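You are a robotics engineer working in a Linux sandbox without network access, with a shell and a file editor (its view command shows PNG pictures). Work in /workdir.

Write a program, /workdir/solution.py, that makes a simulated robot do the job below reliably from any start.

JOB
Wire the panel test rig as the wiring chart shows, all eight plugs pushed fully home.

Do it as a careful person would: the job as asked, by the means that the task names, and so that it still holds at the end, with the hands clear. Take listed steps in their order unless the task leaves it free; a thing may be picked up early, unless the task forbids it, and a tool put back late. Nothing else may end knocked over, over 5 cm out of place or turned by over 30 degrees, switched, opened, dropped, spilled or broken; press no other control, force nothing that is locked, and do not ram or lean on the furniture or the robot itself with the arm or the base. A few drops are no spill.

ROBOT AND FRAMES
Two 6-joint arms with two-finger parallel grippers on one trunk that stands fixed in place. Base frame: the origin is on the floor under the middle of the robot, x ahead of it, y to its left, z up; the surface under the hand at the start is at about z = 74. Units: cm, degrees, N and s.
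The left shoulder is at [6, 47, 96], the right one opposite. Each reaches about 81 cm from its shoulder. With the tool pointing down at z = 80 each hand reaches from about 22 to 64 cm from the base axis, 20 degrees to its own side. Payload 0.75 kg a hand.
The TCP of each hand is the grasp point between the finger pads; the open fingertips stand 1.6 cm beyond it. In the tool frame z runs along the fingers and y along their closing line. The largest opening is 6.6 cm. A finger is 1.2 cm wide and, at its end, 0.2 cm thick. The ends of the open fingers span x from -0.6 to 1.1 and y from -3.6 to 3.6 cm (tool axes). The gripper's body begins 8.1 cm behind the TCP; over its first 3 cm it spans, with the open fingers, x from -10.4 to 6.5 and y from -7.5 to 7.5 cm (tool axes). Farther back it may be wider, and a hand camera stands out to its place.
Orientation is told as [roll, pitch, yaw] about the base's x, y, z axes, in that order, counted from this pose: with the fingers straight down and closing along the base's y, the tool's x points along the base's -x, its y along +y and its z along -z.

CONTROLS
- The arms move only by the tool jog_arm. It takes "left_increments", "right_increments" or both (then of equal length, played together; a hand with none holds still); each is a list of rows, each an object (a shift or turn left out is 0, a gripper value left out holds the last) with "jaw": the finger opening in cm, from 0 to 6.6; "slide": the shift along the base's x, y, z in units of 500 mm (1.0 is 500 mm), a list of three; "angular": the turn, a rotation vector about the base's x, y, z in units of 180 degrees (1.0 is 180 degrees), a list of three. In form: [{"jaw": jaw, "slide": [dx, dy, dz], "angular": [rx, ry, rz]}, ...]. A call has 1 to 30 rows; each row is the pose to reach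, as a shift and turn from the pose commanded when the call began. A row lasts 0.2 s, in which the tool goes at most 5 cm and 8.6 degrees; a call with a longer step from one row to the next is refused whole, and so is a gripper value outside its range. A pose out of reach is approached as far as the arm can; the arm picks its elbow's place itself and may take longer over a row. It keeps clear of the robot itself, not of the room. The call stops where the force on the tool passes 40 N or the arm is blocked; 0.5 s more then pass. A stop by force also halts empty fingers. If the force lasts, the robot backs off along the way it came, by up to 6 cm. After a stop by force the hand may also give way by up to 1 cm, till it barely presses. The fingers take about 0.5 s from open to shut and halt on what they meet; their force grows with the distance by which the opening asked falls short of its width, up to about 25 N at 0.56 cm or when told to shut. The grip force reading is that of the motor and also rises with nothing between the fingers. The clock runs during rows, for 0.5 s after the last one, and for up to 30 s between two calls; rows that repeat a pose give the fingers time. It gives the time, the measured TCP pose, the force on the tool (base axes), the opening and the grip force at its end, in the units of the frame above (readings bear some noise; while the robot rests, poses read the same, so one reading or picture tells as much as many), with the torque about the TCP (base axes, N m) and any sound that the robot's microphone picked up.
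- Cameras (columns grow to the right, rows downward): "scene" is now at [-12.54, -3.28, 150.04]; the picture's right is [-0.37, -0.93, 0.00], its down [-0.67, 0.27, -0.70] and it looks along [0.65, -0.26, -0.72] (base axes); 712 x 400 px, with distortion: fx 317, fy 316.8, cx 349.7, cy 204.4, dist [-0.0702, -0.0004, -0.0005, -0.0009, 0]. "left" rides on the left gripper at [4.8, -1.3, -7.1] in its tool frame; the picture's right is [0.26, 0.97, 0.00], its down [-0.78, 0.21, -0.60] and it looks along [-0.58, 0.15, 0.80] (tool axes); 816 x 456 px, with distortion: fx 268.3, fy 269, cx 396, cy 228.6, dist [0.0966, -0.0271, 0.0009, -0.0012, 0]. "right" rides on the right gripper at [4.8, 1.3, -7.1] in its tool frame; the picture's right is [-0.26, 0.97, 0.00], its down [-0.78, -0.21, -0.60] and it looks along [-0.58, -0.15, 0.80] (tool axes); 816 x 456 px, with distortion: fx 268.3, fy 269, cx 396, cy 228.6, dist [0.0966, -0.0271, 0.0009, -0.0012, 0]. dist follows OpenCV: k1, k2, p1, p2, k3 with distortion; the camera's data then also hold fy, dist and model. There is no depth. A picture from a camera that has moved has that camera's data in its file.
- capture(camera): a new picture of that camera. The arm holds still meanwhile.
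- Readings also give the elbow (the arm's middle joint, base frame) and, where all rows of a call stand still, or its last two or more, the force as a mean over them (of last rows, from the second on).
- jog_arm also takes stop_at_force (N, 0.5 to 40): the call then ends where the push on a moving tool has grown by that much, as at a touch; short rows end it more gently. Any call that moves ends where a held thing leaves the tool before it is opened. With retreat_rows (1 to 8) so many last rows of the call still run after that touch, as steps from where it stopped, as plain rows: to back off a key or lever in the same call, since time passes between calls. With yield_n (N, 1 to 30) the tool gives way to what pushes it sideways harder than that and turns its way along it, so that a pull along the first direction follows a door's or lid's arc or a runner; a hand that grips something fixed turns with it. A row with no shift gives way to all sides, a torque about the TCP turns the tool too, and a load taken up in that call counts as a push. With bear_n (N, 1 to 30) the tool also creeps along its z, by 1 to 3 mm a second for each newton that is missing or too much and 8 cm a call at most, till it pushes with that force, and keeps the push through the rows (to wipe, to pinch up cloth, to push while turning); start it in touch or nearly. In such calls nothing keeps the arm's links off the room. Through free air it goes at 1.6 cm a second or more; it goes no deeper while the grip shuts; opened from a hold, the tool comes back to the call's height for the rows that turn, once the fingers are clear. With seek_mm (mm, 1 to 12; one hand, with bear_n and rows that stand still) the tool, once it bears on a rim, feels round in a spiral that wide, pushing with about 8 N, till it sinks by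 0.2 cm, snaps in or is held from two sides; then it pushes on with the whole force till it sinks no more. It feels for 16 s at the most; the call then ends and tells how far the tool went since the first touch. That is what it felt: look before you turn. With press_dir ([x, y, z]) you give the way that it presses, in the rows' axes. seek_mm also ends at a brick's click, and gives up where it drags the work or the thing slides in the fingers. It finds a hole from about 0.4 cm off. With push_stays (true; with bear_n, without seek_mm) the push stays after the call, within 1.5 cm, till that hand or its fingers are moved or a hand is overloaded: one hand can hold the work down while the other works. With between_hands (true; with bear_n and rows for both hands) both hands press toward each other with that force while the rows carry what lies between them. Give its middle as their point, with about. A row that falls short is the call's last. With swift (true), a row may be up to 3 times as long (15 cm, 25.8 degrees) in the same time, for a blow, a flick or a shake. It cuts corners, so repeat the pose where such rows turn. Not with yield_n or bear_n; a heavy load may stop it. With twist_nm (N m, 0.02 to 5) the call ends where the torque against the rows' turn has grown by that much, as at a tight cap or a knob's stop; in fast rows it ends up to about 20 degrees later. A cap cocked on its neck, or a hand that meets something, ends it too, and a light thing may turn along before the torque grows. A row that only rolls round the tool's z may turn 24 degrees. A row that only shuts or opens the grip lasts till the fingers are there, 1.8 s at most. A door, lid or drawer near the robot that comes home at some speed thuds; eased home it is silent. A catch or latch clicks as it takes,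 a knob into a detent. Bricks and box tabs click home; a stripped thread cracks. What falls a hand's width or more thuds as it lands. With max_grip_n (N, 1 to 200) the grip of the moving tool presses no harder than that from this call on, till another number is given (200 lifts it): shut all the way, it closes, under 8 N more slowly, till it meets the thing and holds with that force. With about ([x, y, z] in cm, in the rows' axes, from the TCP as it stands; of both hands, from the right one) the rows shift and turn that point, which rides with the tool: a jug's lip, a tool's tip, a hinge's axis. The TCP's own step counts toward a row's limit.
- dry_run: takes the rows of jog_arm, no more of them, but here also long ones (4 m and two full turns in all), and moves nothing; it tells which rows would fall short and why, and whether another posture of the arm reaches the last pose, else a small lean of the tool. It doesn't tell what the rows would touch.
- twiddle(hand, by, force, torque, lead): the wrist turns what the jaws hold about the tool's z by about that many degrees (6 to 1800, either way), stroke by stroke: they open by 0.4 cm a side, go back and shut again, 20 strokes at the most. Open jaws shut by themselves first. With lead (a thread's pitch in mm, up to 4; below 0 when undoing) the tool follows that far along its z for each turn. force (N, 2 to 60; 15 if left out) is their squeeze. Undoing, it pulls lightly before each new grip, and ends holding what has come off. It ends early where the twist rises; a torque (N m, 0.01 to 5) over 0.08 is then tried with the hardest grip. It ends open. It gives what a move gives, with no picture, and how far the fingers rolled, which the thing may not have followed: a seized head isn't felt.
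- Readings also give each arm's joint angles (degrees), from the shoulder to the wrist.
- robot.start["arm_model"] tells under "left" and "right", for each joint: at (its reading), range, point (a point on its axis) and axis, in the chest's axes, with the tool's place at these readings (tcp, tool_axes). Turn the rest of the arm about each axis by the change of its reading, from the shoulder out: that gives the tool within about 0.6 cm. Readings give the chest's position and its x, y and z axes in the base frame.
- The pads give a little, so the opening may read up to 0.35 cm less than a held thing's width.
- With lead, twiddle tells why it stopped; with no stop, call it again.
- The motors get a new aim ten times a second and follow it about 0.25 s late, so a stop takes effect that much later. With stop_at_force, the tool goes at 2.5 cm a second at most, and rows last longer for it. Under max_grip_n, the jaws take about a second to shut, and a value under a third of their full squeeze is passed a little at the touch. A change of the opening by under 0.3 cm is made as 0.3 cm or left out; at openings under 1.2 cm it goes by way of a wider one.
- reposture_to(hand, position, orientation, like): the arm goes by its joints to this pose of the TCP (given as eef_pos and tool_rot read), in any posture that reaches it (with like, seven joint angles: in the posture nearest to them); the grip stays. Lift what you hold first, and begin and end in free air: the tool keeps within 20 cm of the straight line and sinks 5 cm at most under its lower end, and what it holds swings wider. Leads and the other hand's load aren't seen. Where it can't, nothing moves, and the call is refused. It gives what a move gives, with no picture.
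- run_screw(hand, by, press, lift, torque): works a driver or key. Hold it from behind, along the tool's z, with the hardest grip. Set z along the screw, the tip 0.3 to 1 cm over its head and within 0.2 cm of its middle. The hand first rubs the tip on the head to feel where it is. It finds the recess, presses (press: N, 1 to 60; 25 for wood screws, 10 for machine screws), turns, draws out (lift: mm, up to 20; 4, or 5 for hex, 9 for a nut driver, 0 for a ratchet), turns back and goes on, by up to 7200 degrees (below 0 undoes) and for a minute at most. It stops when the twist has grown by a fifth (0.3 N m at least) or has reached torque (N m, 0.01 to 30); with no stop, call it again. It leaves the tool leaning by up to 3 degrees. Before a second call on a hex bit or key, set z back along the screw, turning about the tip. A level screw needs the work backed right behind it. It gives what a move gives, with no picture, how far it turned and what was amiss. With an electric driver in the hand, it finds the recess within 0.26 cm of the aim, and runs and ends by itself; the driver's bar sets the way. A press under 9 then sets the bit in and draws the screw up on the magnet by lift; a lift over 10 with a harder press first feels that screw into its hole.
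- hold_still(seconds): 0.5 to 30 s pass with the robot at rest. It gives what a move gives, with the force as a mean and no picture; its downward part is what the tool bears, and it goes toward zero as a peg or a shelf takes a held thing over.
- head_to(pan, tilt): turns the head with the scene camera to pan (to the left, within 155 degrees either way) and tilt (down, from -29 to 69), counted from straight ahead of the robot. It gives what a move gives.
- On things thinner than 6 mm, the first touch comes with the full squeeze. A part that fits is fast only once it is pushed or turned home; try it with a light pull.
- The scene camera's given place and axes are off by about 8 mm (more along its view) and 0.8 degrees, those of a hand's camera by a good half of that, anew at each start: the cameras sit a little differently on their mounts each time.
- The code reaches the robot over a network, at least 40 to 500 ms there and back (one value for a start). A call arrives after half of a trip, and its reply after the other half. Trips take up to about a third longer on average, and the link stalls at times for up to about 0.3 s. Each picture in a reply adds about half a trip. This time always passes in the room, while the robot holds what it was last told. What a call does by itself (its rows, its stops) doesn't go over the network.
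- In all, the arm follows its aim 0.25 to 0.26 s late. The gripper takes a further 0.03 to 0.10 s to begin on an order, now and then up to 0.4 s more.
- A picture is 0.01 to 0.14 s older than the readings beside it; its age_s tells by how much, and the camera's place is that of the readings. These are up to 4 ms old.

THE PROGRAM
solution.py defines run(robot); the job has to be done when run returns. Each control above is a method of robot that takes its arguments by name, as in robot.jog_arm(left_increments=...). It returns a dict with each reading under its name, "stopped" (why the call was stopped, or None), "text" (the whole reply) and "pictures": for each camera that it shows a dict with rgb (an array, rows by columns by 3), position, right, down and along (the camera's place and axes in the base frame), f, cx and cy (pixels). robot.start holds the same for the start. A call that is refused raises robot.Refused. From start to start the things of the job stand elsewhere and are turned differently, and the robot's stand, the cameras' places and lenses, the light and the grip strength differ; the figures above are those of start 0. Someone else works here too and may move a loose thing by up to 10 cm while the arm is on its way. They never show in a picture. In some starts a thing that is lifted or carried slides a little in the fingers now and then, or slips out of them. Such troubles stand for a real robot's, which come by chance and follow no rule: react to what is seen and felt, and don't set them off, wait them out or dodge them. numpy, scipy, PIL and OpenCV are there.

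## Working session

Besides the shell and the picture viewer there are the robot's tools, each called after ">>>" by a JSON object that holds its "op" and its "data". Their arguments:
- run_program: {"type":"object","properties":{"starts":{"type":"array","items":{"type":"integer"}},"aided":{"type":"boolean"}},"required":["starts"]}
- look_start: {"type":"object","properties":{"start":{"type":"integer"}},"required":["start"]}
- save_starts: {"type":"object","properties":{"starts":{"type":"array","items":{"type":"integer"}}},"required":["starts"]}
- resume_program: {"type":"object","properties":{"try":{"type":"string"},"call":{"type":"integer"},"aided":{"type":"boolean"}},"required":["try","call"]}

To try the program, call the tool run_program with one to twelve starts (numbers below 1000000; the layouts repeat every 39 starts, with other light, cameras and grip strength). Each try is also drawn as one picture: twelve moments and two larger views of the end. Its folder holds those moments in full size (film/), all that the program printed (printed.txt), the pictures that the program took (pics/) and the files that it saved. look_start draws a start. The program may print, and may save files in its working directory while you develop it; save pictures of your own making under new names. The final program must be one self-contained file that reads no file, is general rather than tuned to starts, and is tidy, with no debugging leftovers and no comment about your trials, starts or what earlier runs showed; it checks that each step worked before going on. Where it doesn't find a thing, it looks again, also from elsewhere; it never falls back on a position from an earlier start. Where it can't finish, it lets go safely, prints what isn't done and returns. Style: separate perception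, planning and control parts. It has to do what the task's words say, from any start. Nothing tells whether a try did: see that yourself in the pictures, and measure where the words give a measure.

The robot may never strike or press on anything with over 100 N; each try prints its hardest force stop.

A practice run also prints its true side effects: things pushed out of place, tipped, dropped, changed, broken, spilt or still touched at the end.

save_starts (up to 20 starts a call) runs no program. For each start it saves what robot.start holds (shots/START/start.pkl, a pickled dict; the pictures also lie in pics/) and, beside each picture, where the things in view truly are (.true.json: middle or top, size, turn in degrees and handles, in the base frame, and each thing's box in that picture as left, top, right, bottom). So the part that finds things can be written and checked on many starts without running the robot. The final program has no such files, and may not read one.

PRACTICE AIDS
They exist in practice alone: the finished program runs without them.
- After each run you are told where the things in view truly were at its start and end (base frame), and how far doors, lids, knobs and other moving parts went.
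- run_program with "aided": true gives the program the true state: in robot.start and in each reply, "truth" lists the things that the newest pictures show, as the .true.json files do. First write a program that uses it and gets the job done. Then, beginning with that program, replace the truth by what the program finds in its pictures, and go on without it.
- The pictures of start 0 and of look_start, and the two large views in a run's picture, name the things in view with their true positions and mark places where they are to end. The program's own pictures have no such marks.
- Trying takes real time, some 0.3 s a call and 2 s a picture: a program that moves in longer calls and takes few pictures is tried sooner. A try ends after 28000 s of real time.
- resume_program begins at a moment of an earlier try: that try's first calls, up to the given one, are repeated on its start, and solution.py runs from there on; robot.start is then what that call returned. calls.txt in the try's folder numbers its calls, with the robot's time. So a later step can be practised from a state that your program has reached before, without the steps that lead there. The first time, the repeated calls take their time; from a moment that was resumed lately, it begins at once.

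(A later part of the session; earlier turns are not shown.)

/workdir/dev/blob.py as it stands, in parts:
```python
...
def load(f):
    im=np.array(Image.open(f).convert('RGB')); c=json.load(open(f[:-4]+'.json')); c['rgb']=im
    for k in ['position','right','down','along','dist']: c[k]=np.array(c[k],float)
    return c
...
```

View /workdir/runs/011_start2/film.png

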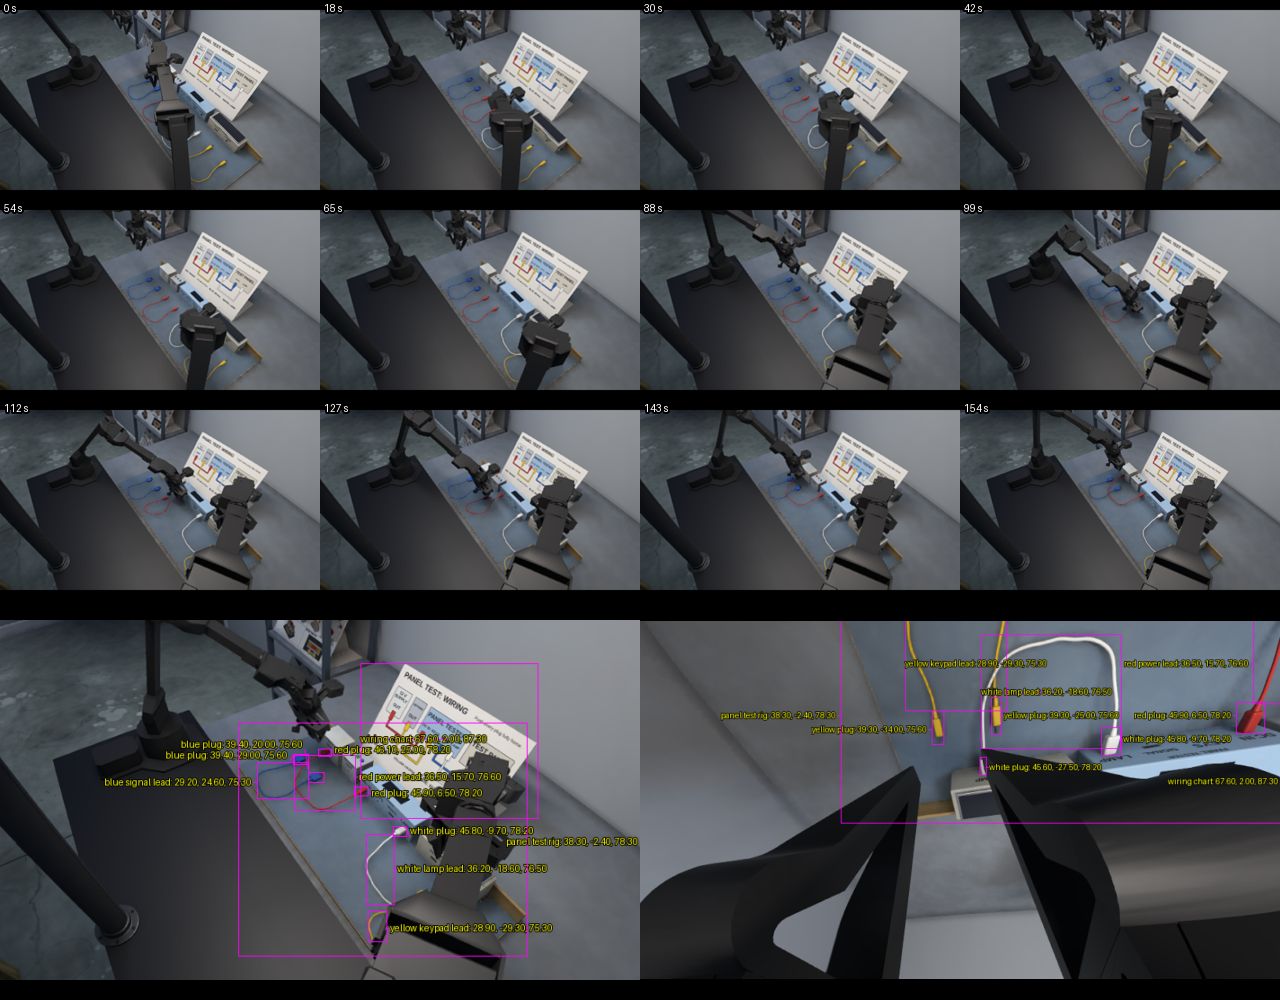

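```bash
cd /workdir; ls runs/011_start2/pics/*.png | tr '\n' ' '; ls runs/011_start2/film; python3 -c "
import pickle
log=pickle.load(open('runs/011_start2/log.pkl','rb')); print(log[45][2]); print(log[92][2]['text'])"
```

```text
runs/011_start2/pics/000_left.png runs/011_start2/pics/000_right.png runs/011_start2/pics/000_scene.png runs/011_start2/pics/003_right.png runs/011_start2/pics/006_right.png runs/011_start2/pics/008_right.png runs/011_start2/pics/011_right.png runs/011_start2/pics/016_right.png runs/011_start2/pics/018_right.png runs/011_start2/pics/022_right.png runs/011_start2/pics/034_right.png runs/011_start2/pics/038_right.png runs/011_start2/pics/040_right.png runs/011_start2/pics/045_right.png runs/011_start2/pics/047_right.png runs/011_start2/pics/052_right.png runs/011_start2/pics/057_right.png runs/011_start2/pics/060_right.png runs/011_start2/pics/064_left.png runs/011_start2/pics/067_left.png runs/011_start2/pics/070_left.png runs/011_start2/pics/075_left.png runs/011_start2/pics/077_left.png runs/011_start2/pics/081_left.png runs/011_start2/pics/093_left.png runs/011_start2/pics/096_left.png runs/011_start2/pics/099_left.png runs/011_start2/pics/103_left.png runs/011_start2/pics/106_left.png runs/011_start2/pics/109_left.png runs/011_start2/pics/114_left.png runs/011_start2/pics/118_left.png 00_0s.png
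01_18s.png
02_30s.png
03_42s.png
04_54s.png
05_65s.png
06_88s.png
07_99s.png
08_112s.png
09_127s.png
10_143s.png
11_154s.png
{'stopped': 'stopped in row 3 (right hand): it sank and bears again, or is held from two sides; the commanded pose is now the measured one', 'text': "time: 73.3\nleft_eef_pos: [33.74, 30.1, 101.8]\nleft_tool_rot: [0.3, 0.1, 0.0]\nleft_force: [0.0, 0.2, 0.3]\nleft_mean force: [-0.25, 0.02, -0.06]\nleft_moment: [0.0, -0.02, -0.03]\nleft_finger_gap: 6.59\nleft_grip_force: 0.1\nleft_joint angles: [31.4, -5.7, 0.0, 104.7, -0.2, 81.3, 31.4]\nleft_elbow: [8.5, 45.5, 126.4]\nright_eef_pos: [44.84, -27.22, 79.59]\nright_tool_rot: [1.7, -17.9, -1.9]\nright_force: [-1.2, -0.2, 4.4]\nright_mean force: [-12.52, -4.28, 4.84]\nright_moment: [0.03, -0.1, -0.02]\nright_finger_gap: 1.48\nright_grip_force: 33.2\nright_joint angles: [30.7, 24.5, 0.0, 113.3, -17.8, 27.2, 47.1]\nright_elbow: [21.43, -37.9, 120.79]\nright joints allow a turn about the tool's z of: [130.0, -220.0]\nthe right tool went since the first touch: [0.96, 0.04, 0.07]\nchest position: [-0.03, -0.0, 95.99]\nchest axes: [[1.0, 0.0, 0.0002], [0.0, 1.0, 0.0], [-0.0002, 0.0, 1.0]]\nheard: snap\nstops so far: 1, the hardest at 40 N\nstopped in row 3 (right hand): it sank and bears again, or is held from two sides; the commanded pose is now the measured one", 'time': 73.3, 'left_eef_pos': [33.74, 30.1, 101.8], 'left_tool_rot': [0.3, 0.1, 0.0], 'left_force': [0.0, 0.2, 0.3], 'left_mean force': [-0.25, 0.02, -0.06], 'left_moment': [0.0, -0.02, -0.03], 'left_finger_gap': 6.59, 'left_grip_force': 0.1, 'left_joint angles': [31.4, -5.7, 0.0, 104.7, -0.2, 81.3, 31.4], 'left_elbow': [8.5, 45.5, 126.4], 'right_eef_pos': [44.84, -27.22, 79.59], 'right_tool_rot': [1.7, -17.9, -1.9], 'right_force': [-1.2, -0.2, 4.4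], 'right_mean force': [-12.52, -4.28, 4.84], 'right_moment': [0.03, -0.1, -0.02], 'right_finger_gap': 1.48, 'right_grip_force': 33.2, 'right_joint angles': [30.7, 24.5, 0.0, 113.3, -17.8, 27.2, 47.1], 'right_elbow': [21.43, -37.9, 120.79], "right joints allow a turn about the tool's z of": [130.0, -220.0], 'the right tool went since the first touch': [0.96, 0.04, 0.07], 'chest position': [-0.03, -0.0, 95.99], 'chest axes': [[1.0, 0.0, 0.0002], [0.0, 1.0, 0.0], [-0.0002, 0.0, 1.0]], 'heard': 'snap', 'stops so far': '1, the hardest at 40 N', 'stopped in row 3 (right hand)': 'it sank and bears again, or is held from two sides; the commanded pose is now the measured one', 'truth': [{'name': 'blue signal lead', 'centre': [28.7, 24.5, 75.3], 'corners': [[25.0, 29.5, 75.2], [24.3, 20.1, 75.2], [36.7, 20.0, 75.6], [36.7, 29.0, 75.6]], 'top_z': 75.6}, {'name': 'blue plug', 'centre': [38.8, 29.0, 75.6], 'size': [2.6, 1.2, 4.7], 'yaw': -90.0, 'tilt': 90, 'foot_top_z': [75.0, 76.2]}, {'name': 'blue plug', 'centre': [38.8, 20.0, 75.6], 'size': [2.6, 1.2, 4.7], 'yaw': -90.0, 'tilt': 90, 'foot_top_z': [75.0, 76.2]}, {'name': 'red power lead', 'centre': [28.7, 6.5, 75.3], 'corners': [[24.6, 11.3, 75.2], [25.0, 1.4, 75.2], [36.7, 2.0, 75.6], [36.7, 11.0, 75.6]], 'top_z': 75.6}, {'name': 'red plug', 'centre': [38.9, 11.0, 75.6], 'size': [1.3, 1.3, 4.8], 'yaw': -90.0, 'tilt': 90, 'foot_top_z': [75.0, 76.3]}, {'name': 'red plug', 'centre': [38.9, 2.0, 75.6], 'size': [1.3, 1.3, 4.8], 'yaw': -90.0, 'tilt': 90, 'foot_top_z': [75.0, 76.3]}, {'name': 'white lamp lead', 'centre': [35.8, -18.6, 76.5], 'corners': [[33.6, -11.7, 75.9], [32.9, -24.4, 75.7], [43.2, -27.6, 78.2], [43.2, -9.7, 78.2]], 'top_z': 78.2}, {'name': 'white plug', 'centre': [45.4, -27.5, 78.2], 'size': [1.6, 1.2, 4.7], 'yaw':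 -89.0, 'tilt': 90, 'foot_top_z': [77.6, 78.8]}, {'name': 'yellow keypad lead', 'centre': [28.7, -29.5, 75.3], 'corners': [[25.0, -24.5, 75.2], [24.3, -33.9, 75.2], [36.7, -34.0, 75.6], [36.7, -25.0, 75.6]], 'top_z': 75.6}, {'name': 'yellow plug', 'centre': [39.1, -25.0, 75.6], 'size': [1.2, 1.2, 5.2], 'yaw': -90.0, 'tilt': 90, 'foot_top_z': [75.0, 76.2]}, {'name': 'yellow plug', 'centre': [39.1, -34.0, 75.6], 'size': [1.2, 1.2, 5.2], 'yaw': -90.0, 'tilt': 90, 'foot_top_z': [75.0, 76.2]}, {'name': 'panel test rig', 'centre': [37.8, -2.5, 78.3], 'size': [80.0, 32.0, 8.6], 'yaw': -90.0, 'tilt': 0, 'foot_top_z': [74.0, 82.6]}, {'name': 'wiring chart', 'centre': [67.6, 2.0, 87.3], 'size': [42.0, 19.3, 26.5], 'yaw': -86.0, 'tilt': 0, 'foot_top_z': [74.0, 100.5]}], 'pictures': {}}
time: 149.7
left_eef_pos: [45.67, 25.41, 79.39]
left_tool_rot: [2.2, -16.9, -0.9]
left_force: [0.1, -0.7, 4.1]
left_mean force: [-12.45, 4.32, 4.45]
left_moment: [0.06, -0.04, 0.03]
left_finger_gap: 1.19
left_grip_force: 32.5
left_joint angles: [33.3, 27.9, 0.0, 107.0, -19.9, 33.5, 48.2]
left_elbow: [22.1, 36.39, 119.7]
right_eef_pos: [34.1, -29.89, 102.3]
right_tool_rot: [0.3, 0.0, 0.2]
right_force: [-0.4, -0.6, -0.1]
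right_mean force: [-0.23, -0.05, -0.09]
right_moment: [0.02, 0.0, -0.02]
right_finger_gap: 3.1
right_grip_force: 0.0
right_joint angles: [31.2, -5.3, 0.0, 103.3, 0.3, 81.9, 30.9]
right_elbow: [8.7, -45.39, 126.42]
left joints allow a turn about the tool's z of: [220.0, -120.0]
the left tool went since the first touch: [0.89, -0.01, -0.02]
chest position: [-0.03, -0.0, 95.99]
chest axes: [[1.0, 0.0, 0.0002], [0.0, 1.0, 0.0], [-0.0002, 0.0, 1.0]]
heard: snap
stops so far: 2, the hardest at 40 N
stopped in row 3 (left hand): it sank and bears again, or is held from two sides; the commanded pose is now the measured one
```

```bash
cd /workdir && ls && ls dev dev/src runs && wc -l dev/src/* && cat dev/build.sh && cat dev/src/10_head.py dev/src/20_model.py
```

```text
dev
pics
runs
shots
solution.py
start0
view
dev:
D37.pkl
base.py
blob.py
build.sh
e1.py
e2.py
e3.py
e4.py
fing.py
font.pkl
layouts.pkl
lib.py
loc.py
m0.pkl
m1.pkl
mkfont.py
mkfont2.py
mktpl.py
mont.py
mosaic.py
mosaic2.py
mountcal.py
plot.py
plug.py
poses.pkl
rec.py
sfm.py
src
sum.py
t1.py
t10.py
t2.py
t3.py
t4.py
t5.py
t6.py
t7.py
t8.py
t9.py
tpl.py
x0.py
x1.py
x2.py
x3.py

dev/src:
10_head.py
20_model.py
30_view.py
32_plugs.py
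40_arm.py
50_hand.py

runs:
002_start1
004_start0
005_start0
006_start0
007_start37
008_start0
009_start37
010_start11
010_start3
010_start37
011_start2
   85 dev/src/10_head.py
  124 dev/src/20_model.py
  226 dev/src/30_view.py
   58 dev/src/32_plugs.py
  118 dev/src/40_arm.py
  136 dev/src/50_hand.py
  747 total
#!/bin/bash
# build.sh [extra files]: library parts + extras -> solution.py ; library alone -> dev/lib.py
cd /workdir
cat dev/src/[1-5]*.py > dev/lib.py
cat dev/lib.py "$@" > solution.py
python3 -c "import ast;ast.parse(open('solution.py').read())"
"""Wires the panel test rig: four leads, eight plugs, each pushed home.

Lengths are in cm.  All work is planned in the rig's frame: the origin is on the board, in
the plane of the four box fronts and in the middle of the rig; x points into the boxes, y to
the left, z up.  A plug's frame has its origin at the front of the body, x along the tip.
"""
import itertools
from collections import namedtuple

import cv2
import numpy as np
from scipy.spatial.transform import Rotation


# ======================================================================================
# Geometry
# ======================================================================================

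def turn(vector):
    """The rotation matrix of a rotation vector in radians."""
    return cv2.Rodrigues(np.asarray(vector, float))[0]


def frame(rotation=np.eye(3), place=(0, 0, 0)):
    pose = np.eye(4)
    pose[:3, :3], pose[:3, 3] = rotation, place
    return pose


def posed(place=(0, 0, 0), roll=0.0, pitch=0.0, yaw=0.0):
    """A pose from a place and turns about the fixed x, y and z axes, in degrees."""
    return frame(Rotation.from_euler("xyz", [roll, pitch, yaw], degrees=True).as_matrix(), place)


def inverse(pose):
    return frame(pose[:3, :3].T, -pose[:3, :3].T @ pose[:3, 3])


def carried(pose, points):
    return np.asarray(points) @ pose[:3, :3].T + pose[:3, 3]


def shifted(pose, shift):
    return frame(pose[:3, :3], pose[:3, 3] + shift)


def nudged(pose, step):
    """The pose turned about its own origin by step[:3] and shifted by step[3:]."""
    return frame(turn(step[:3]) @ pose[:3, :3], pose[:3, 3] + step[3:])


def offset(pose, origin):
    """The step that nudges origin onto pose."""
    spin = Rotation.from_matrix(pose[:3, :3] @ origin[:3, :3].T).as_rotvec()
    return np.r_[spin, pose[:3, 3] - origin[:3, 3]]


def hinge(axis, point, angle):
    rotation = turn(axis * angle)
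    return frame(rotation, point - rotation @ point)


def heading(pose):
    """Where the pose's x axis points, in degrees about z."""
    return np.degrees(np.arctan2(pose[1, 0], pose[0, 0]))


def spread(degrees, lengths):
    """The covariance of a pose step from its standard deviations."""
    return np.diag(np.r_[np.radians(degrees) * np.ones(3), np.asarray(lengths) * np.ones(3)] ** 2)


def disc(size):
    return cv2.getStructuringElement(cv2.MORPH_ELLIPSE, (int(size) | 1,) * 2)


def blurred(image, sigma):
    return cv2.GaussianBlur(image, (0, 0), sigma)


def sampled(image, pixels, border=0.0):
    """The image's values at an array of pixel places (rows by columns by 2)."""
    return cv2.remap(image, pixels.astype(np.float32), None, cv2.INTER_LINEAR, borderValue=border)


# ======================================================================================
# The equipment
# ======================================================================================

# Body width and height; the tip's length, width and height; whether the tip is round;
# the mix of red, green and blue in which the plug stands out most.
Kind = namedtuple("Kind", "width height tip round mix")
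KINDS = {
    "red": Kind(1.3, 1.3, (1.0, 0.55, 0.55), True, (1.0, -0.6, -0.4)),
    "yellow": Kind(1.2, 1.2, (1.4, 0.35, 0.35), True, (0.5, 0.5, -1.0)),
    "blue": Kind(2.6, 1.2, (0.9, 1.7, 0.48), False, (-0.3, -0.7, 1.0)),
    "white": Kind(1.6, 1.2, (0.9, 0.9, 0.75), False, (1.2, 0.0, -0.7)),
}
BODY_LENGTH, BODY_ROUNDING = 2.8, 0.3
SLEEVE_LENGTH, SLEEVE_RADII = 1.0, (0.37, 0.255)

# The wiring chart: the two sockets that each lead joins, with their y, the left one first.
CHART = {
    "red": (("supply OUT", 27.5), ("tester DC IN", 9.0)),
    "yellow": (("keypad OUT", 17.5), ("tester KEYS", 3.8)),
    "blue": (("tester SIGNAL", -1.8), ("panel SIGNAL", -18.0)),
    "white": (("tester LAMP", -7.2), ("panel LAMP", -25.0)),
}
SOCKET_HEIGHT = 3.2
SOCKET_SIZES = {"red": (0.66, 0.66), "yellow": (0.44, 0.44), "blue": (1.9, 0.6), "white": (1.04, 0.84)}
BOARD_X, BOARD_Y = (-25.0, 7.0), (-40.0, 40.0)

# The print on the box fronts: text, y of its middle, z of its foot, height of its letters.
LABELS = (
    ("12 V SUPPLY", 27.5, 6.41, 0.69), ("OUT", 27.5, 4.45, 0.943),
    ("KEYPAD", 17.5, 5.89, 0.816), ("OUT", 17.5, 4.44, 0.943),
    ("PANEL TESTER", 1.0, 6.47, 0.572), ("DC IN", 8.98, 4.45, 0.943), ("KEYS", 3.8, 4.45, 0.943),
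    ("SIGNAL", -1.8, 4.565, 0.708), ("LAMP", -7.2, 4.445, 0.943),
    ("TEST PANEL", -21.49, 5.955, 0.698), ("SIGNAL", -18.0, 4.555, 0.708), ("LAMP", -25.0, 4.435, 0.943),
)

# Its bold sans-serif letters, 50 units high: the advance, then the outlines.
FONT = {
    " ": (20.2,),
    "1": (40.4, "17,50 5,42 5,35 17,42 17,8 5,8 5,1 37,1 37,8 26,8 26,50"),
    "2": (40.4, "10,49 5,44 4,38 12,37 16,43 23,43 27,37 23,30 6,14 3,7 3,1 37,1 37,8 14,8 17,14 33,28 36,38 "
                "33,47 25,51 16,51"),
    "A": (52.5, "19,50 1,1 11,1 15,14 35,14 39,1 49,1 31,50", "25,43 32,21 18,21"),
    "C": (52.5, "21,51 11,48 5,40 2,28 3,15 8,7 15,2 26,0 34,1 42,5 49,14 41,17 34,9 27,8 20,9 15,14 12,21 12,33 "
                "17,40 24,43 33,43 40,35 48,38 44,45 38,49 31,51"),
    "D": (52.5, "4,50 4,1 29,1 40,6 45,13 48,21 48,32 44,41 39,46 30,50",
          "14,43 25,43 34,38 38,27 35,14 27,8 14,8"),
    "E": (48.5, "4,50 4,1 45,1 45,9 14,9 14,22 41,22 41,30 14,30 14,43 43,43 43,50"),
    "G": (56.5, "15,49 7,44 2,33 2,20 6,9 14,3 24,0 37,1 51,7 51,27 29,27 29,19 42,19 42,12 27,7 17,11 12,26 "
                "17,40 28,44 35,42 41,36 50,39 43,47 35,51 25,51"),
    "I": (20.2, "4,50 4,1 14,1 14,50"),
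    "K": (52.5, "49,50 37,50 14,28 14,50 4,50 4,1 14,1 14,19 20,24 39,1 51,1 27,30"),
    "L": (44.4, "4,50 4,1 41,1 41,9 14,9 14,50"),
    "M": (60.5, "4,50 4,1 13,1 13,40 25,1 33,1 45,40 45,1 54,1 54,50 41,50 29,13 18,50"),
    "N": (52.5, "4,50 4,1 13,1 13,39 34,1 47,1 47,50 38,50 38,12 16,50"),
    "O": (56.5, "17,50 8,45 4,36 2,25 4,14 10,5 19,1 30,0 39,2 46,7 51,16 53,27 50,38 44,46 37,50 27,51",
          "23,43 33,43 41,36 42,21 36,9 22,8 14,16 12,30 16,39"),
    "P": (48.5, "4,50 4,1 14,1 14,18 33,19 41,24 45,34 42,45 31,50", "14,43 29,43 35,38 34,30 29,26 14,26"),
    "R": (52.5, "3,50 3,1 13,1 13,21 26,20 38,1 49,1 36,22 44,28 47,36 43,46 34,50",
          "13,43 31,43 36,39 36,33 32,28 13,28"),
    "S": (48.5, "14,50 8,48 4,43 4,32 11,25 31,20 35,15 32,9 25,8 16,9 11,15 1,13 7,4 14,1 26,0 35,2 42,7 45,16 "
                "42,23 36,28 16,32 13,38 19,44 28,43 33,38 43,39 38,48 30,51"),
    "T": (44.4, "0,50 0,43 16,43 16,1 26,1 26,43 42,43 42,50"),
    "U": (52.5, "47,50 37,50 37,16 33,9 26,8 18,9 14,15 14,50 4,50 4,14 10,4 18,1 29,0 37,2 44,7 47,16"),
    "V": (48.5, "0,50 18,1 29,1 47,50 36,50 23,9 10,50"),
    "Y": (48.5, "45,50 34,50 23,29 11,50 0,50 18,21 18,1 28,1 28,21"),
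}
KERNING = {"PA": -5.4, "LY": -6.7, "L ": -1.3}

# One finger in the tool frame, with y counted outward from half the opening: the corners of
# its wedge (the first three are its tip), and the round knuckle above it.
WEDGE = np.array([[-0.2, 0, 1.56], [0.776, 0, 1.585], [0.754, 0.166, 1.662],
                  [-2.576, 0.67, -5.04], [2.631, 0.574, -4.498], [1.86, 2.527, -3.686]])
KNUCKLE = np.array([[1.66 + 1.03 * np.cos(a), y, -4.94 + 1.03 * np.sin(a)]
                    for a in np.linspace(0, 2 * np.pi, 12, endpoint=False) for y in (2.1, 2.7)]
                   + [[x, y, -7.0] for x in (-2.6, 2.0) for y in (0.8, 2.7)])
FINGERTIP = np.array([0.29, 0.0, 1.6])
FINGERS_DOWN = frame(np.diag([-1.0, 1.0, -1.0]))
WIDE_OPEN = 6.6
SIDES = {"left": 1, "right": -1}


def nominal_mount(side):
    """The hand camera in the tool frame, as drawn."""
    sign = SIDES[side]
    along = np.array([-0.577, 0.153 * sign, 0.802])
    right = np.array([0.256 * sign, 0.967, 0.0])
    left_vectors, _, right_vectors = np.linalg.svd(np.stack([right, np.cross(along, right), along], 1))
    return frame(left_vectors @ right_vectors, [4.8, -1.3 * sign, -7.1])


def both_fingers(points, gap):
    return [(points + [0, gap / 2, 0]) * [1, sign, 1] for sign in (1, -1)]


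def plug_parts(colour):
    """Point clouds whose convex hulls are a plug's body, cable sleeve and tip."""
    kind = KINDS[colour]
    count = np.arange(400) + 0.5
    rise, spin = 1 - count / 200, count * 2.39996
    ball = np.c_[np.sqrt(1 - rise ** 2) * np.cos(spin), np.sqrt(1 - rise ** 2) * np.sin(spin), rise]
    core = np.array([BODY_LENGTH, kind.width, kind.height]) / 2 - BODY_ROUNDING - 0.01
    body = np.sign(ball) * core + ball * BODY_ROUNDING - [BODY_LENGTH / 2, 0, 0]
    angles = np.linspace(0, 2 * np.pi, 32, endpoint=False)
    ring = np.c_[0 * angles, np.cos(angles), np.sin(angles)]
    sleeve = np.r_[ring * SLEEVE_RADII[0] - [BODY_LENGTH, 0, 0],
                   ring * SLEEVE_RADII[1] - [BODY_LENGTH + SLEEVE_LENGTH, 0, 0]]
    tip = np.array(list(itertools.product((0, 1), (-0.5, 0.5), (-0.5, 0.5)))) * kind.tip
    return body, sleeve, tip


PARTS = {colour: plug_parts(colour) for colour in KINDS}


def lying(colour, x, y, yaw=0.0):
    """The pose of a plug that lies flat on the board."""
    return posed((x, y, KINDS[colour].height / 2), yaw=yaw)


def seated(y):
    """The pose of a plug that is home in the socket at y."""
    return posed((0, y, SOCKET_HEIGHT))
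```

```bash
cd /workdir && cat dev/src/30_view.py dev/src/32_plugs.py
```

```text
# ======================================================================================
# Perception
# ======================================================================================

class View:
    """A picture from a hand camera, with its lens and the opening of the fingers in it."""

    ray_grids = {}

    def __init__(self, picture, gap):
        self.rgb = np.asarray(picture["rgb"], np.float32)
        self.grey = self.rgb.mean(2)
        self.focal = np.array([picture["f"], picture.get("fy", picture["f"])], float)
        self.centre = np.array([picture["cx"], picture["cy"]], float)
        self.lens = np.array(picture.get("dist", [0] * 5), float)
        self.gap = gap
        self.pose = None                                   # the camera in the rig's frame
        self.clear = np.ones(self.grey.shape, np.float32)  # 0 where a finger is in the way

    def project(self, camera, points):
        """The pixels of points for a camera posed in their frame; far outside if not in view."""
        local = (np.asarray(points) - camera[:3, 3]) @ camera[:3, :3]
        depth = np.maximum(local[..., 2], 1e-3)
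        x, y = local[..., 0] / depth, local[..., 1] / depth
        k1, k2, p1, p2, k3 = self.lens
        square = np.minimum(x * x + y * y, 4.0)
        radial = 1 + square * (k1 + square * (k2 + square * k3))
        pixels = np.stack([x * radial + 2 * p1 * x * y + p2 * (square + 2 * x * x),
                           y * radial + 2 * p2 * x * y + p1 * (square + 2 * y * y)], -1) * self.focal + self.centre
        pixels[(local[..., 2] < 0.5) | (square > 3.2)] = -1e4
        return pixels

    def rays(self):
        """For each pixel, x and y of its ray at depth 1."""
        key = (*self.focal, *self.centre, *self.lens)
        if key not in View.ray_grids:
            matrix = np.array([[self.focal[0], 0, self.centre[0]], [0, self.focal[1], self.centre[1]], [0, 0, 1]])
            pixels = np.mgrid[:self.grey.shape[0], :self.grey.shape[1]][::-1].reshape(2, -1).T
            rays = cv2.undistortPointsIter(pixels[:, None].astype(float), matrix, self.lens, None, None, (3, 12, 1e-9))
            View.ray_grids[key] = rays.reshape(*self.grey.shape, 2).astype(np.float32)
        return View.ray_grids[key]

    def covered(self, camera, solids):
        """Which pixels the convex hulls of these point clouds cover."""
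        scale, half = 280, 560
        canvas = np.zeros((2 * half, 2 * half), np.float32)
        for points in solids:
            local = carried(inverse(camera), points)
            flat = np.clip(local[:, :2] / np.maximum(local[:, 2:], 0.15), -50, 50) * scale + half
            if local[:, 2].max() > 0.5:
                cv2.fillConvexPoly(canvas, cv2.convexHull(np.round(flat * 8).astype(np.int32)), 1.0, shift=3)
        return sampled(canvas, self.rays() * scale + half) > 0.5

    def mask_fingers(self, mount):
        self.clear = (~self.covered(mount, both_fingers(np.r_[WEDGE, KNUCKLE], self.gap))).astype(np.float32)

    def channel(self, colour):
        return blurred(self.rgb @ np.float32(KINDS[colour].mix), 0.7)


def find_edges(image, pixels, normals, reach):
    """How far along each normal the image falls most steeply, and by how much a pixel."""
    steps = np.arange(-reach - 1, reach + 1.01, 0.5)
    profile = sampled(image, pixels[:, None] + steps[None, :, None] * normals[:, None], float("nan"))
    fall, steps = profile[:, :-2] - profile[:, 2:], steps[1:-1]
    outside = np.isnan(fall).any(1)
    fall = np.nan_to_num(fall)
    best = (fall * np.exp(-0.5 * (steps / reach) ** 2))[:, 1:-1].argmax(1) + 1
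    before, peak, after = (fall[np.arange(len(fall)), best + k] for k in (-1, 0, 1))
    between = np.clip(0.5 * (before - after) / np.minimum(before - 2 * peak + after, -1e-6), -1, 1)
    return steps[best] + 0.5 * between, np.where(outside, 0, np.maximum(peak, 0))


def normals_of(tangents):
    return np.c_[tangents[:, 1], -tangents[:, 0]] / (np.linalg.norm(tangents, axis=1, keepdims=True) + 1e-12)


def normal_slopes(project, normals):
    """How far points move along their normals for each unit of a pose step."""
    still = project(np.zeros(6))
    return np.stack([((project(step) - still) * normals).sum(1) / 1e-4 for step in np.eye(6) * 1e-4], 1)


# ---- The camera on its hand, from the edges of the fingers ---------------------------

def finger_edges(gap, share):
    """Points on the fingers' edges, from the tip up to a share of their length, and their directions."""
    points, directions, middles = [], [], []
    for corners in both_fingers(WEDGE, gap):
        for first, second, begin, end, count in ((0, 3, 0.02, 0.85 * share, 40), (0, 1, 0.15, 0.85, 10),
                                                 (2, 5, 0.03, 0.7 * share, 40)):
            edge = corners[second] - corners[first]
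            points.append(corners[first] + np.linspace(begin, end, count)[:, None] * edge)
            directions.append(np.tile(edge, (count, 1)))
            middles.append(np.tile(corners[[0, 1, 3, 5]].mean(0), (count, 1)))
    return [np.concatenate(part) for part in (points, directions, middles)]


def fit_mount(views, side):
    """The camera in the frame of the fingers, and the share of their edges that agree with it."""
    drawn = mount = nominal_mount(side)
    images = [-np.log(blurred(view.grey, 0.9) + 25) for view in views]
    prior = np.linalg.inv(spread(0.45, 0.4))
    for reach, share in ((24, 0.45), (16, 0.6), (10, 0.8), (6, 1), (4, 1), (3, 1), (2, 1)):
        found = []
        for view, image in zip(views, images):
            points, directions, middles = finger_edges(view.gap, share)
            pixels = view.project(mount, points)
            normals = normals_of(view.project(mount, points + 0.01 * directions) - pixels)
            inward = view.project(mount, points + 0.05 * (middles - points)) - pixels
            normals *= -np.sign((normals * inward).sum(1))[:, None]
            slopes = normal_slopes(lambda step: view.project(nudged(mount, step), points), normals)
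            found.append((slopes, *find_edges(image, pixels, normals, reach)))
        slopes, misses, strengths = (np.concatenate(part) for part in zip(*found))
        step = np.zeros(6)
        for width in np.geomspace(reach, max(reach / 5, 0.5), 6):
            weights = np.clip(strengths / 0.2, 0, 1) ** 2 / (1 + ((misses - slopes @ step) / width) ** 2) ** 2
            weights /= 5 * max(width, 1) ** 2
            step = np.linalg.solve(slopes.T @ (slopes * weights[:, None]) + prior,
                                   slopes.T @ (weights * misses) + prior @ offset(drawn, mount))
        mount = nudged(mount, step)
    return mount, np.mean((np.abs(misses - slopes @ step) < 1) & (strengths > 0.05))


# ---- The camera in the rig's frame, from the print and the sockets -------------------

class Fronts:
    """A drawing of the box fronts, and ways to match a picture with it."""

    LEFT, TOP, CELL, SIZE = 32.0, 8.0, 0.01, (640, 6240)
    Level = namedtuple("Level", "cell ink points near")

    def __init__(self):
        drawing = np.zeros(self.SIZE, np.uint8)
        for outlines in itertools.chain(self.letters(), self.sockets()):
            cells = [np.round((([self.LEFT, self.TOP] - line) / self.CELL - 0.5) * 8) for line in outlines]
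            cv2.fillPoly(drawing, [line.astype(np.int32) for line in cells], 255, shift=3)
        self.levels = {}
        for factor in (4, 8, 16):
            cell = self.CELL * factor
            ink = cv2.resize(drawing, None, fx=1 / factor, fy=1 / factor, interpolation=cv2.INTER_AREA)
            ink = ink.astype(np.float32) / 255
            rows, columns = np.indices(ink.shape) + 0.5
            points = np.stack([0 * rows, self.LEFT - columns * cell, self.TOP - rows * cell], -1)
            near = cv2.dilate((ink > 0.1).astype(np.float32), disc(0.6 / cell))
            self.levels[factor] = self.Level(cell, ink, points, near)

    @staticmethod
    def letters():
        for text, middle, foot, height in LABELS:
            pens = np.cumsum([0] + [FONT[c][0] + KERNING.get(text[i:i + 2], 0) for i, c in enumerate(text)])
            for letter, pen in zip(text, pens - pens[-1] / 2):
                outlines = [np.array([point.split(",") for point in line.split()], float) for line in FONT[letter][1:]]
                yield [[middle, foot] + (line + [pen, 0]) * [-1, 1] * height / 50 for line in outlines]

    @staticmethod
    def sockets():
        angles = np.linspace(0, 2 * np.pi, 24, endpoint=False)
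        circle, square = np.c_[np.cos(angles), np.sin(angles)], np.array([[1, 1], [1, -1], [-1, -1], [-1, 1]])
        for colour, ends in CHART.items():
            for _, y in ends:
                yield [[y, SOCKET_HEIGHT] + (circle if KINDS[colour].round else square) * SOCKET_SIZES[colour] / 2]

    @staticmethod
    def darkness(view, hidden=None):
        """How much darker each pixel is than its surroundings, and where that can be trusted."""
        paper = cv2.morphologyEx(blurred(view.grey, 1.0), cv2.MORPH_CLOSE, disc(35))
        usable = view.clear if hidden is None else view.clear * ~hidden
        usable = cv2.erode(usable, disc(7), borderValue=0)
        return np.clip(1 - view.grey / np.maximum(paper, 1), 0, 1), usable

    def search(self, view, dark, guess, shift, depths, rolls, yaws):
        """The camera poses about a guess under which the picture looks most like the drawing."""
        level = self.levels[16]
        pad = (np.array(shift) / level.cell).astype(int)[::-1]
        rows, columns = np.indices(np.array(level.ink.shape) + 2 * pad) - pad[:, None, None] + 0.5
        points = np.stack([0 * rows, self.LEFT - columns * level.cell, self.TOP - rows * level.cell], -1)
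        pattern = (blurred(level.ink, 0.8) - blurred(level.ink, 4)).astype(np.float32)
        found = []
        for depth, roll, yaw in itertools.product(depths, rolls, yaws):
            camera = nudged(guess, np.r_[np.radians([roll, 0, yaw]), depth, 0, 0])
            pixels = view.project(camera, points)
            usable = sampled(dark[1], pixels)
            seen = sampled(dark[0], pixels) * usable
            seen = (blurred(seen, 0.8) - blurred(seen, 4)) * usable
            energy = cv2.matchTemplate(seen ** 2, level.near, cv2.TM_CCORR)
            scores = cv2.matchTemplate(seen, pattern, cv2.TM_CCORR) / np.sqrt(np.maximum(energy, 0) + 2)
            down, right = (np.array(np.unravel_index(scores.argmax(), scores.shape)) - pad) * level.cell
            found.append((scores.max(), shifted(camera, [0, right, down])))
        return [camera for _, camera in sorted(found, key=lambda entry: -entry[0])]

    def align(self, view, dark, camera, expected, doubt):
        """Refines a camera pose; gives it with its covariance, the likeness and the ink seen (cm2)."""
        prior = np.linalg.inv(doubt)
        for factor, blur in ((16, 0.2), (8, 0.1), (4, 0.04)):
            whole = self.levels[factor]
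            shown = np.flatnonzero((sampled(dark[1], view.project(camera, whole.points[::3, ::3])) > 0).any(0))
            if not len(shown):
                return camera, doubt, 0.0, 0.0
            part = np.s_[:, max(3 * shown[0] - 12, 0):3 * shown[-1] + 15]
            cell, points, near = whole.cell, whole.points[part], whole.near[part]
            ink = blurred(whole.ink[part], 0.04 / cell)
            slope_z, slope_y = np.gradient(-ink / cell)
            for _ in range(4):
                pixels = view.project(camera, points)
                usable = (sampled(dark[1], pixels) > 0.99) * near
                chosen, seen = usable > 0, sampled(dark[0], pixels)
                if (ink * usable).sum() * cell ** 2 < 0.1:
                    return camera, doubt, 0.0, 0.0
                real, drawn, along_y, along_z = (blurred(image * usable, blur / cell)[chosen]
                                                 for image in (seen, ink, slope_y, slope_z))
                misses = real / max(real @ drawn / (drawn @ drawn), 0.3) - drawn
                rays = points[chosen] - camera[:3, 3]
                pulls = np.c_[-(along_y * rays[:, 1] + along_z * rays[:, 2]) / rays[:, 0], along_y, along_z]
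                slopes = np.c_[np.cross(rays, pulls), pulls]
                local = np.zeros(usable.shape, np.float32)
                local[chosen] = misses ** 2
                local = (blurred(local, 0.25 / cell) / np.maximum(blurred(usable, 0.25 / cell), 1e-3))[chosen]
                noise = max(np.median(local), 1e-4)
                density = view.focal.prod() * np.abs(rays[:, 0]) / np.maximum(rays @ camera[:3, 2], 1) ** 3
                weights = np.minimum(density, blur ** -2) * cell ** 2 / (30 * noise) / (1 + (local / (4 * noise)) ** 2)
                covariance = np.linalg.inv(slopes.T @ (slopes * weights[:, None]) + prior)
                camera = nudged(camera, covariance @ (slopes.T @ (weights * misses) + prior @ offset(expected, camera)))
        return camera, covariance, np.corrcoef(real, drawn)[0, 1], (ink * usable).sum() * cell ** 2


# ---- Plugs ---------------------------------------------------------------------------

def plug_outline(view, camera, colour):
    """Points on the silhouette of body and sleeve for a camera in the plug's frame, with pixels and normals."""
    hulls = []
    for cloud in PARTS[colour][:2]:
        local = carried(inverse(camera), cloud)
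        flat = (local[:, :2] / np.maximum(local[:, 2:], 0.5) * view.focal).astype(np.float32)
        order = cv2.convexHull(flat, returnPoints=False).ravel()
        hulls.append((cloud[order], flat[order]))
    points, directions = [], []
    for (corners, flat), (_, other) in zip(hulls, hulls[::-1]):
        both = np.c_[corners, flat][np.r_[:len(flat), 0]]
        way = np.r_[0, np.cumsum(np.linalg.norm(np.diff(both[:, 3:], axis=0), axis=1))]
        marks = np.linspace(0, way[-1], int(np.clip(way[-1] / 1.5, 12, 200)), endpoint=False)
        behind, here, ahead = (np.stack([np.interp((marks + lead) % way[-1], way, column) for column in both.T], 1)
                               for lead in (-0.7, 0, 0.7))
        keep = np.array([cv2.pointPolygonTest(other, (float(u), float(v)), True) < -1.5 for u, v in here[:, 3:]])
        keep &= here[:, 0] > 0.08 - BODY_LENGTH - SLEEVE_LENGTH
        points.append(here[keep, :3])
        directions.append((ahead - behind)[keep, :3])
    points, directions = np.concatenate(points), np.concatenate(directions)
    pixels = view.project(camera, points)
    return points, pixels, normals_of(view.project(camera, points + 0.1 * directions) - pixels)


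def fit_plug(view, camera, colour, guess, doubt, reaches=(6, 4, 3, 2, 2)):
    """Fits a plug's pose to its silhouette.

    Camera and guess share a frame; doubt is the covariance of the guess in the plug's own axes,
    about the middle of its body.  Gives the pose and the share of the outline that agrees.
    """
    image, prior = view.channel(colour), np.linalg.inv(doubt)
    clear = cv2.erode(view.clear, disc(3), borderValue=0)
    middle = posed((-BODY_LENGTH / 2, 0, 0))

    def plug(step):
        return guess @ middle @ nudged(np.eye(4), step) @ inverse(middle)

    state = np.zeros(6)
    for reach in reaches:
        points, pixels, normals = plug_outline(view, inverse(plug(state)) @ camera, colour)
        shown = sampled(clear, pixels[None])[0] > 0.99 if len(points) else np.zeros(0, bool)
        if shown.sum() < 12:
            return guess, 0.0
        points, pixels, normals = points[shown], pixels[shown], normals[shown]
        misses, strengths = find_edges(image, pixels, normals, reach)
        slopes = normal_slopes(lambda step: view.project(camera, carried(plug(state + step), points)), normals)
        trust = np.clip(strengths / max(0.5 * np.median(strengths), 2.0), 0, 1) ** 2
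        step = np.zeros(6)
        for width in np.geomspace(reach, max(reach / 3, 0.7), 4):
            weights = trust / (1 + ((misses - slopes @ step) / width) ** 2) ** 2 / (3 * width ** 2)
            step = np.linalg.solve(slopes.T @ (slopes * weights[:, None]) + prior,
                                   slopes.T @ (weights * misses) - prior @ state)
        state += step
    return plug(state), np.mean((np.abs(misses - slopes @ step) < 1.2) & (strengths > 1.5))
```

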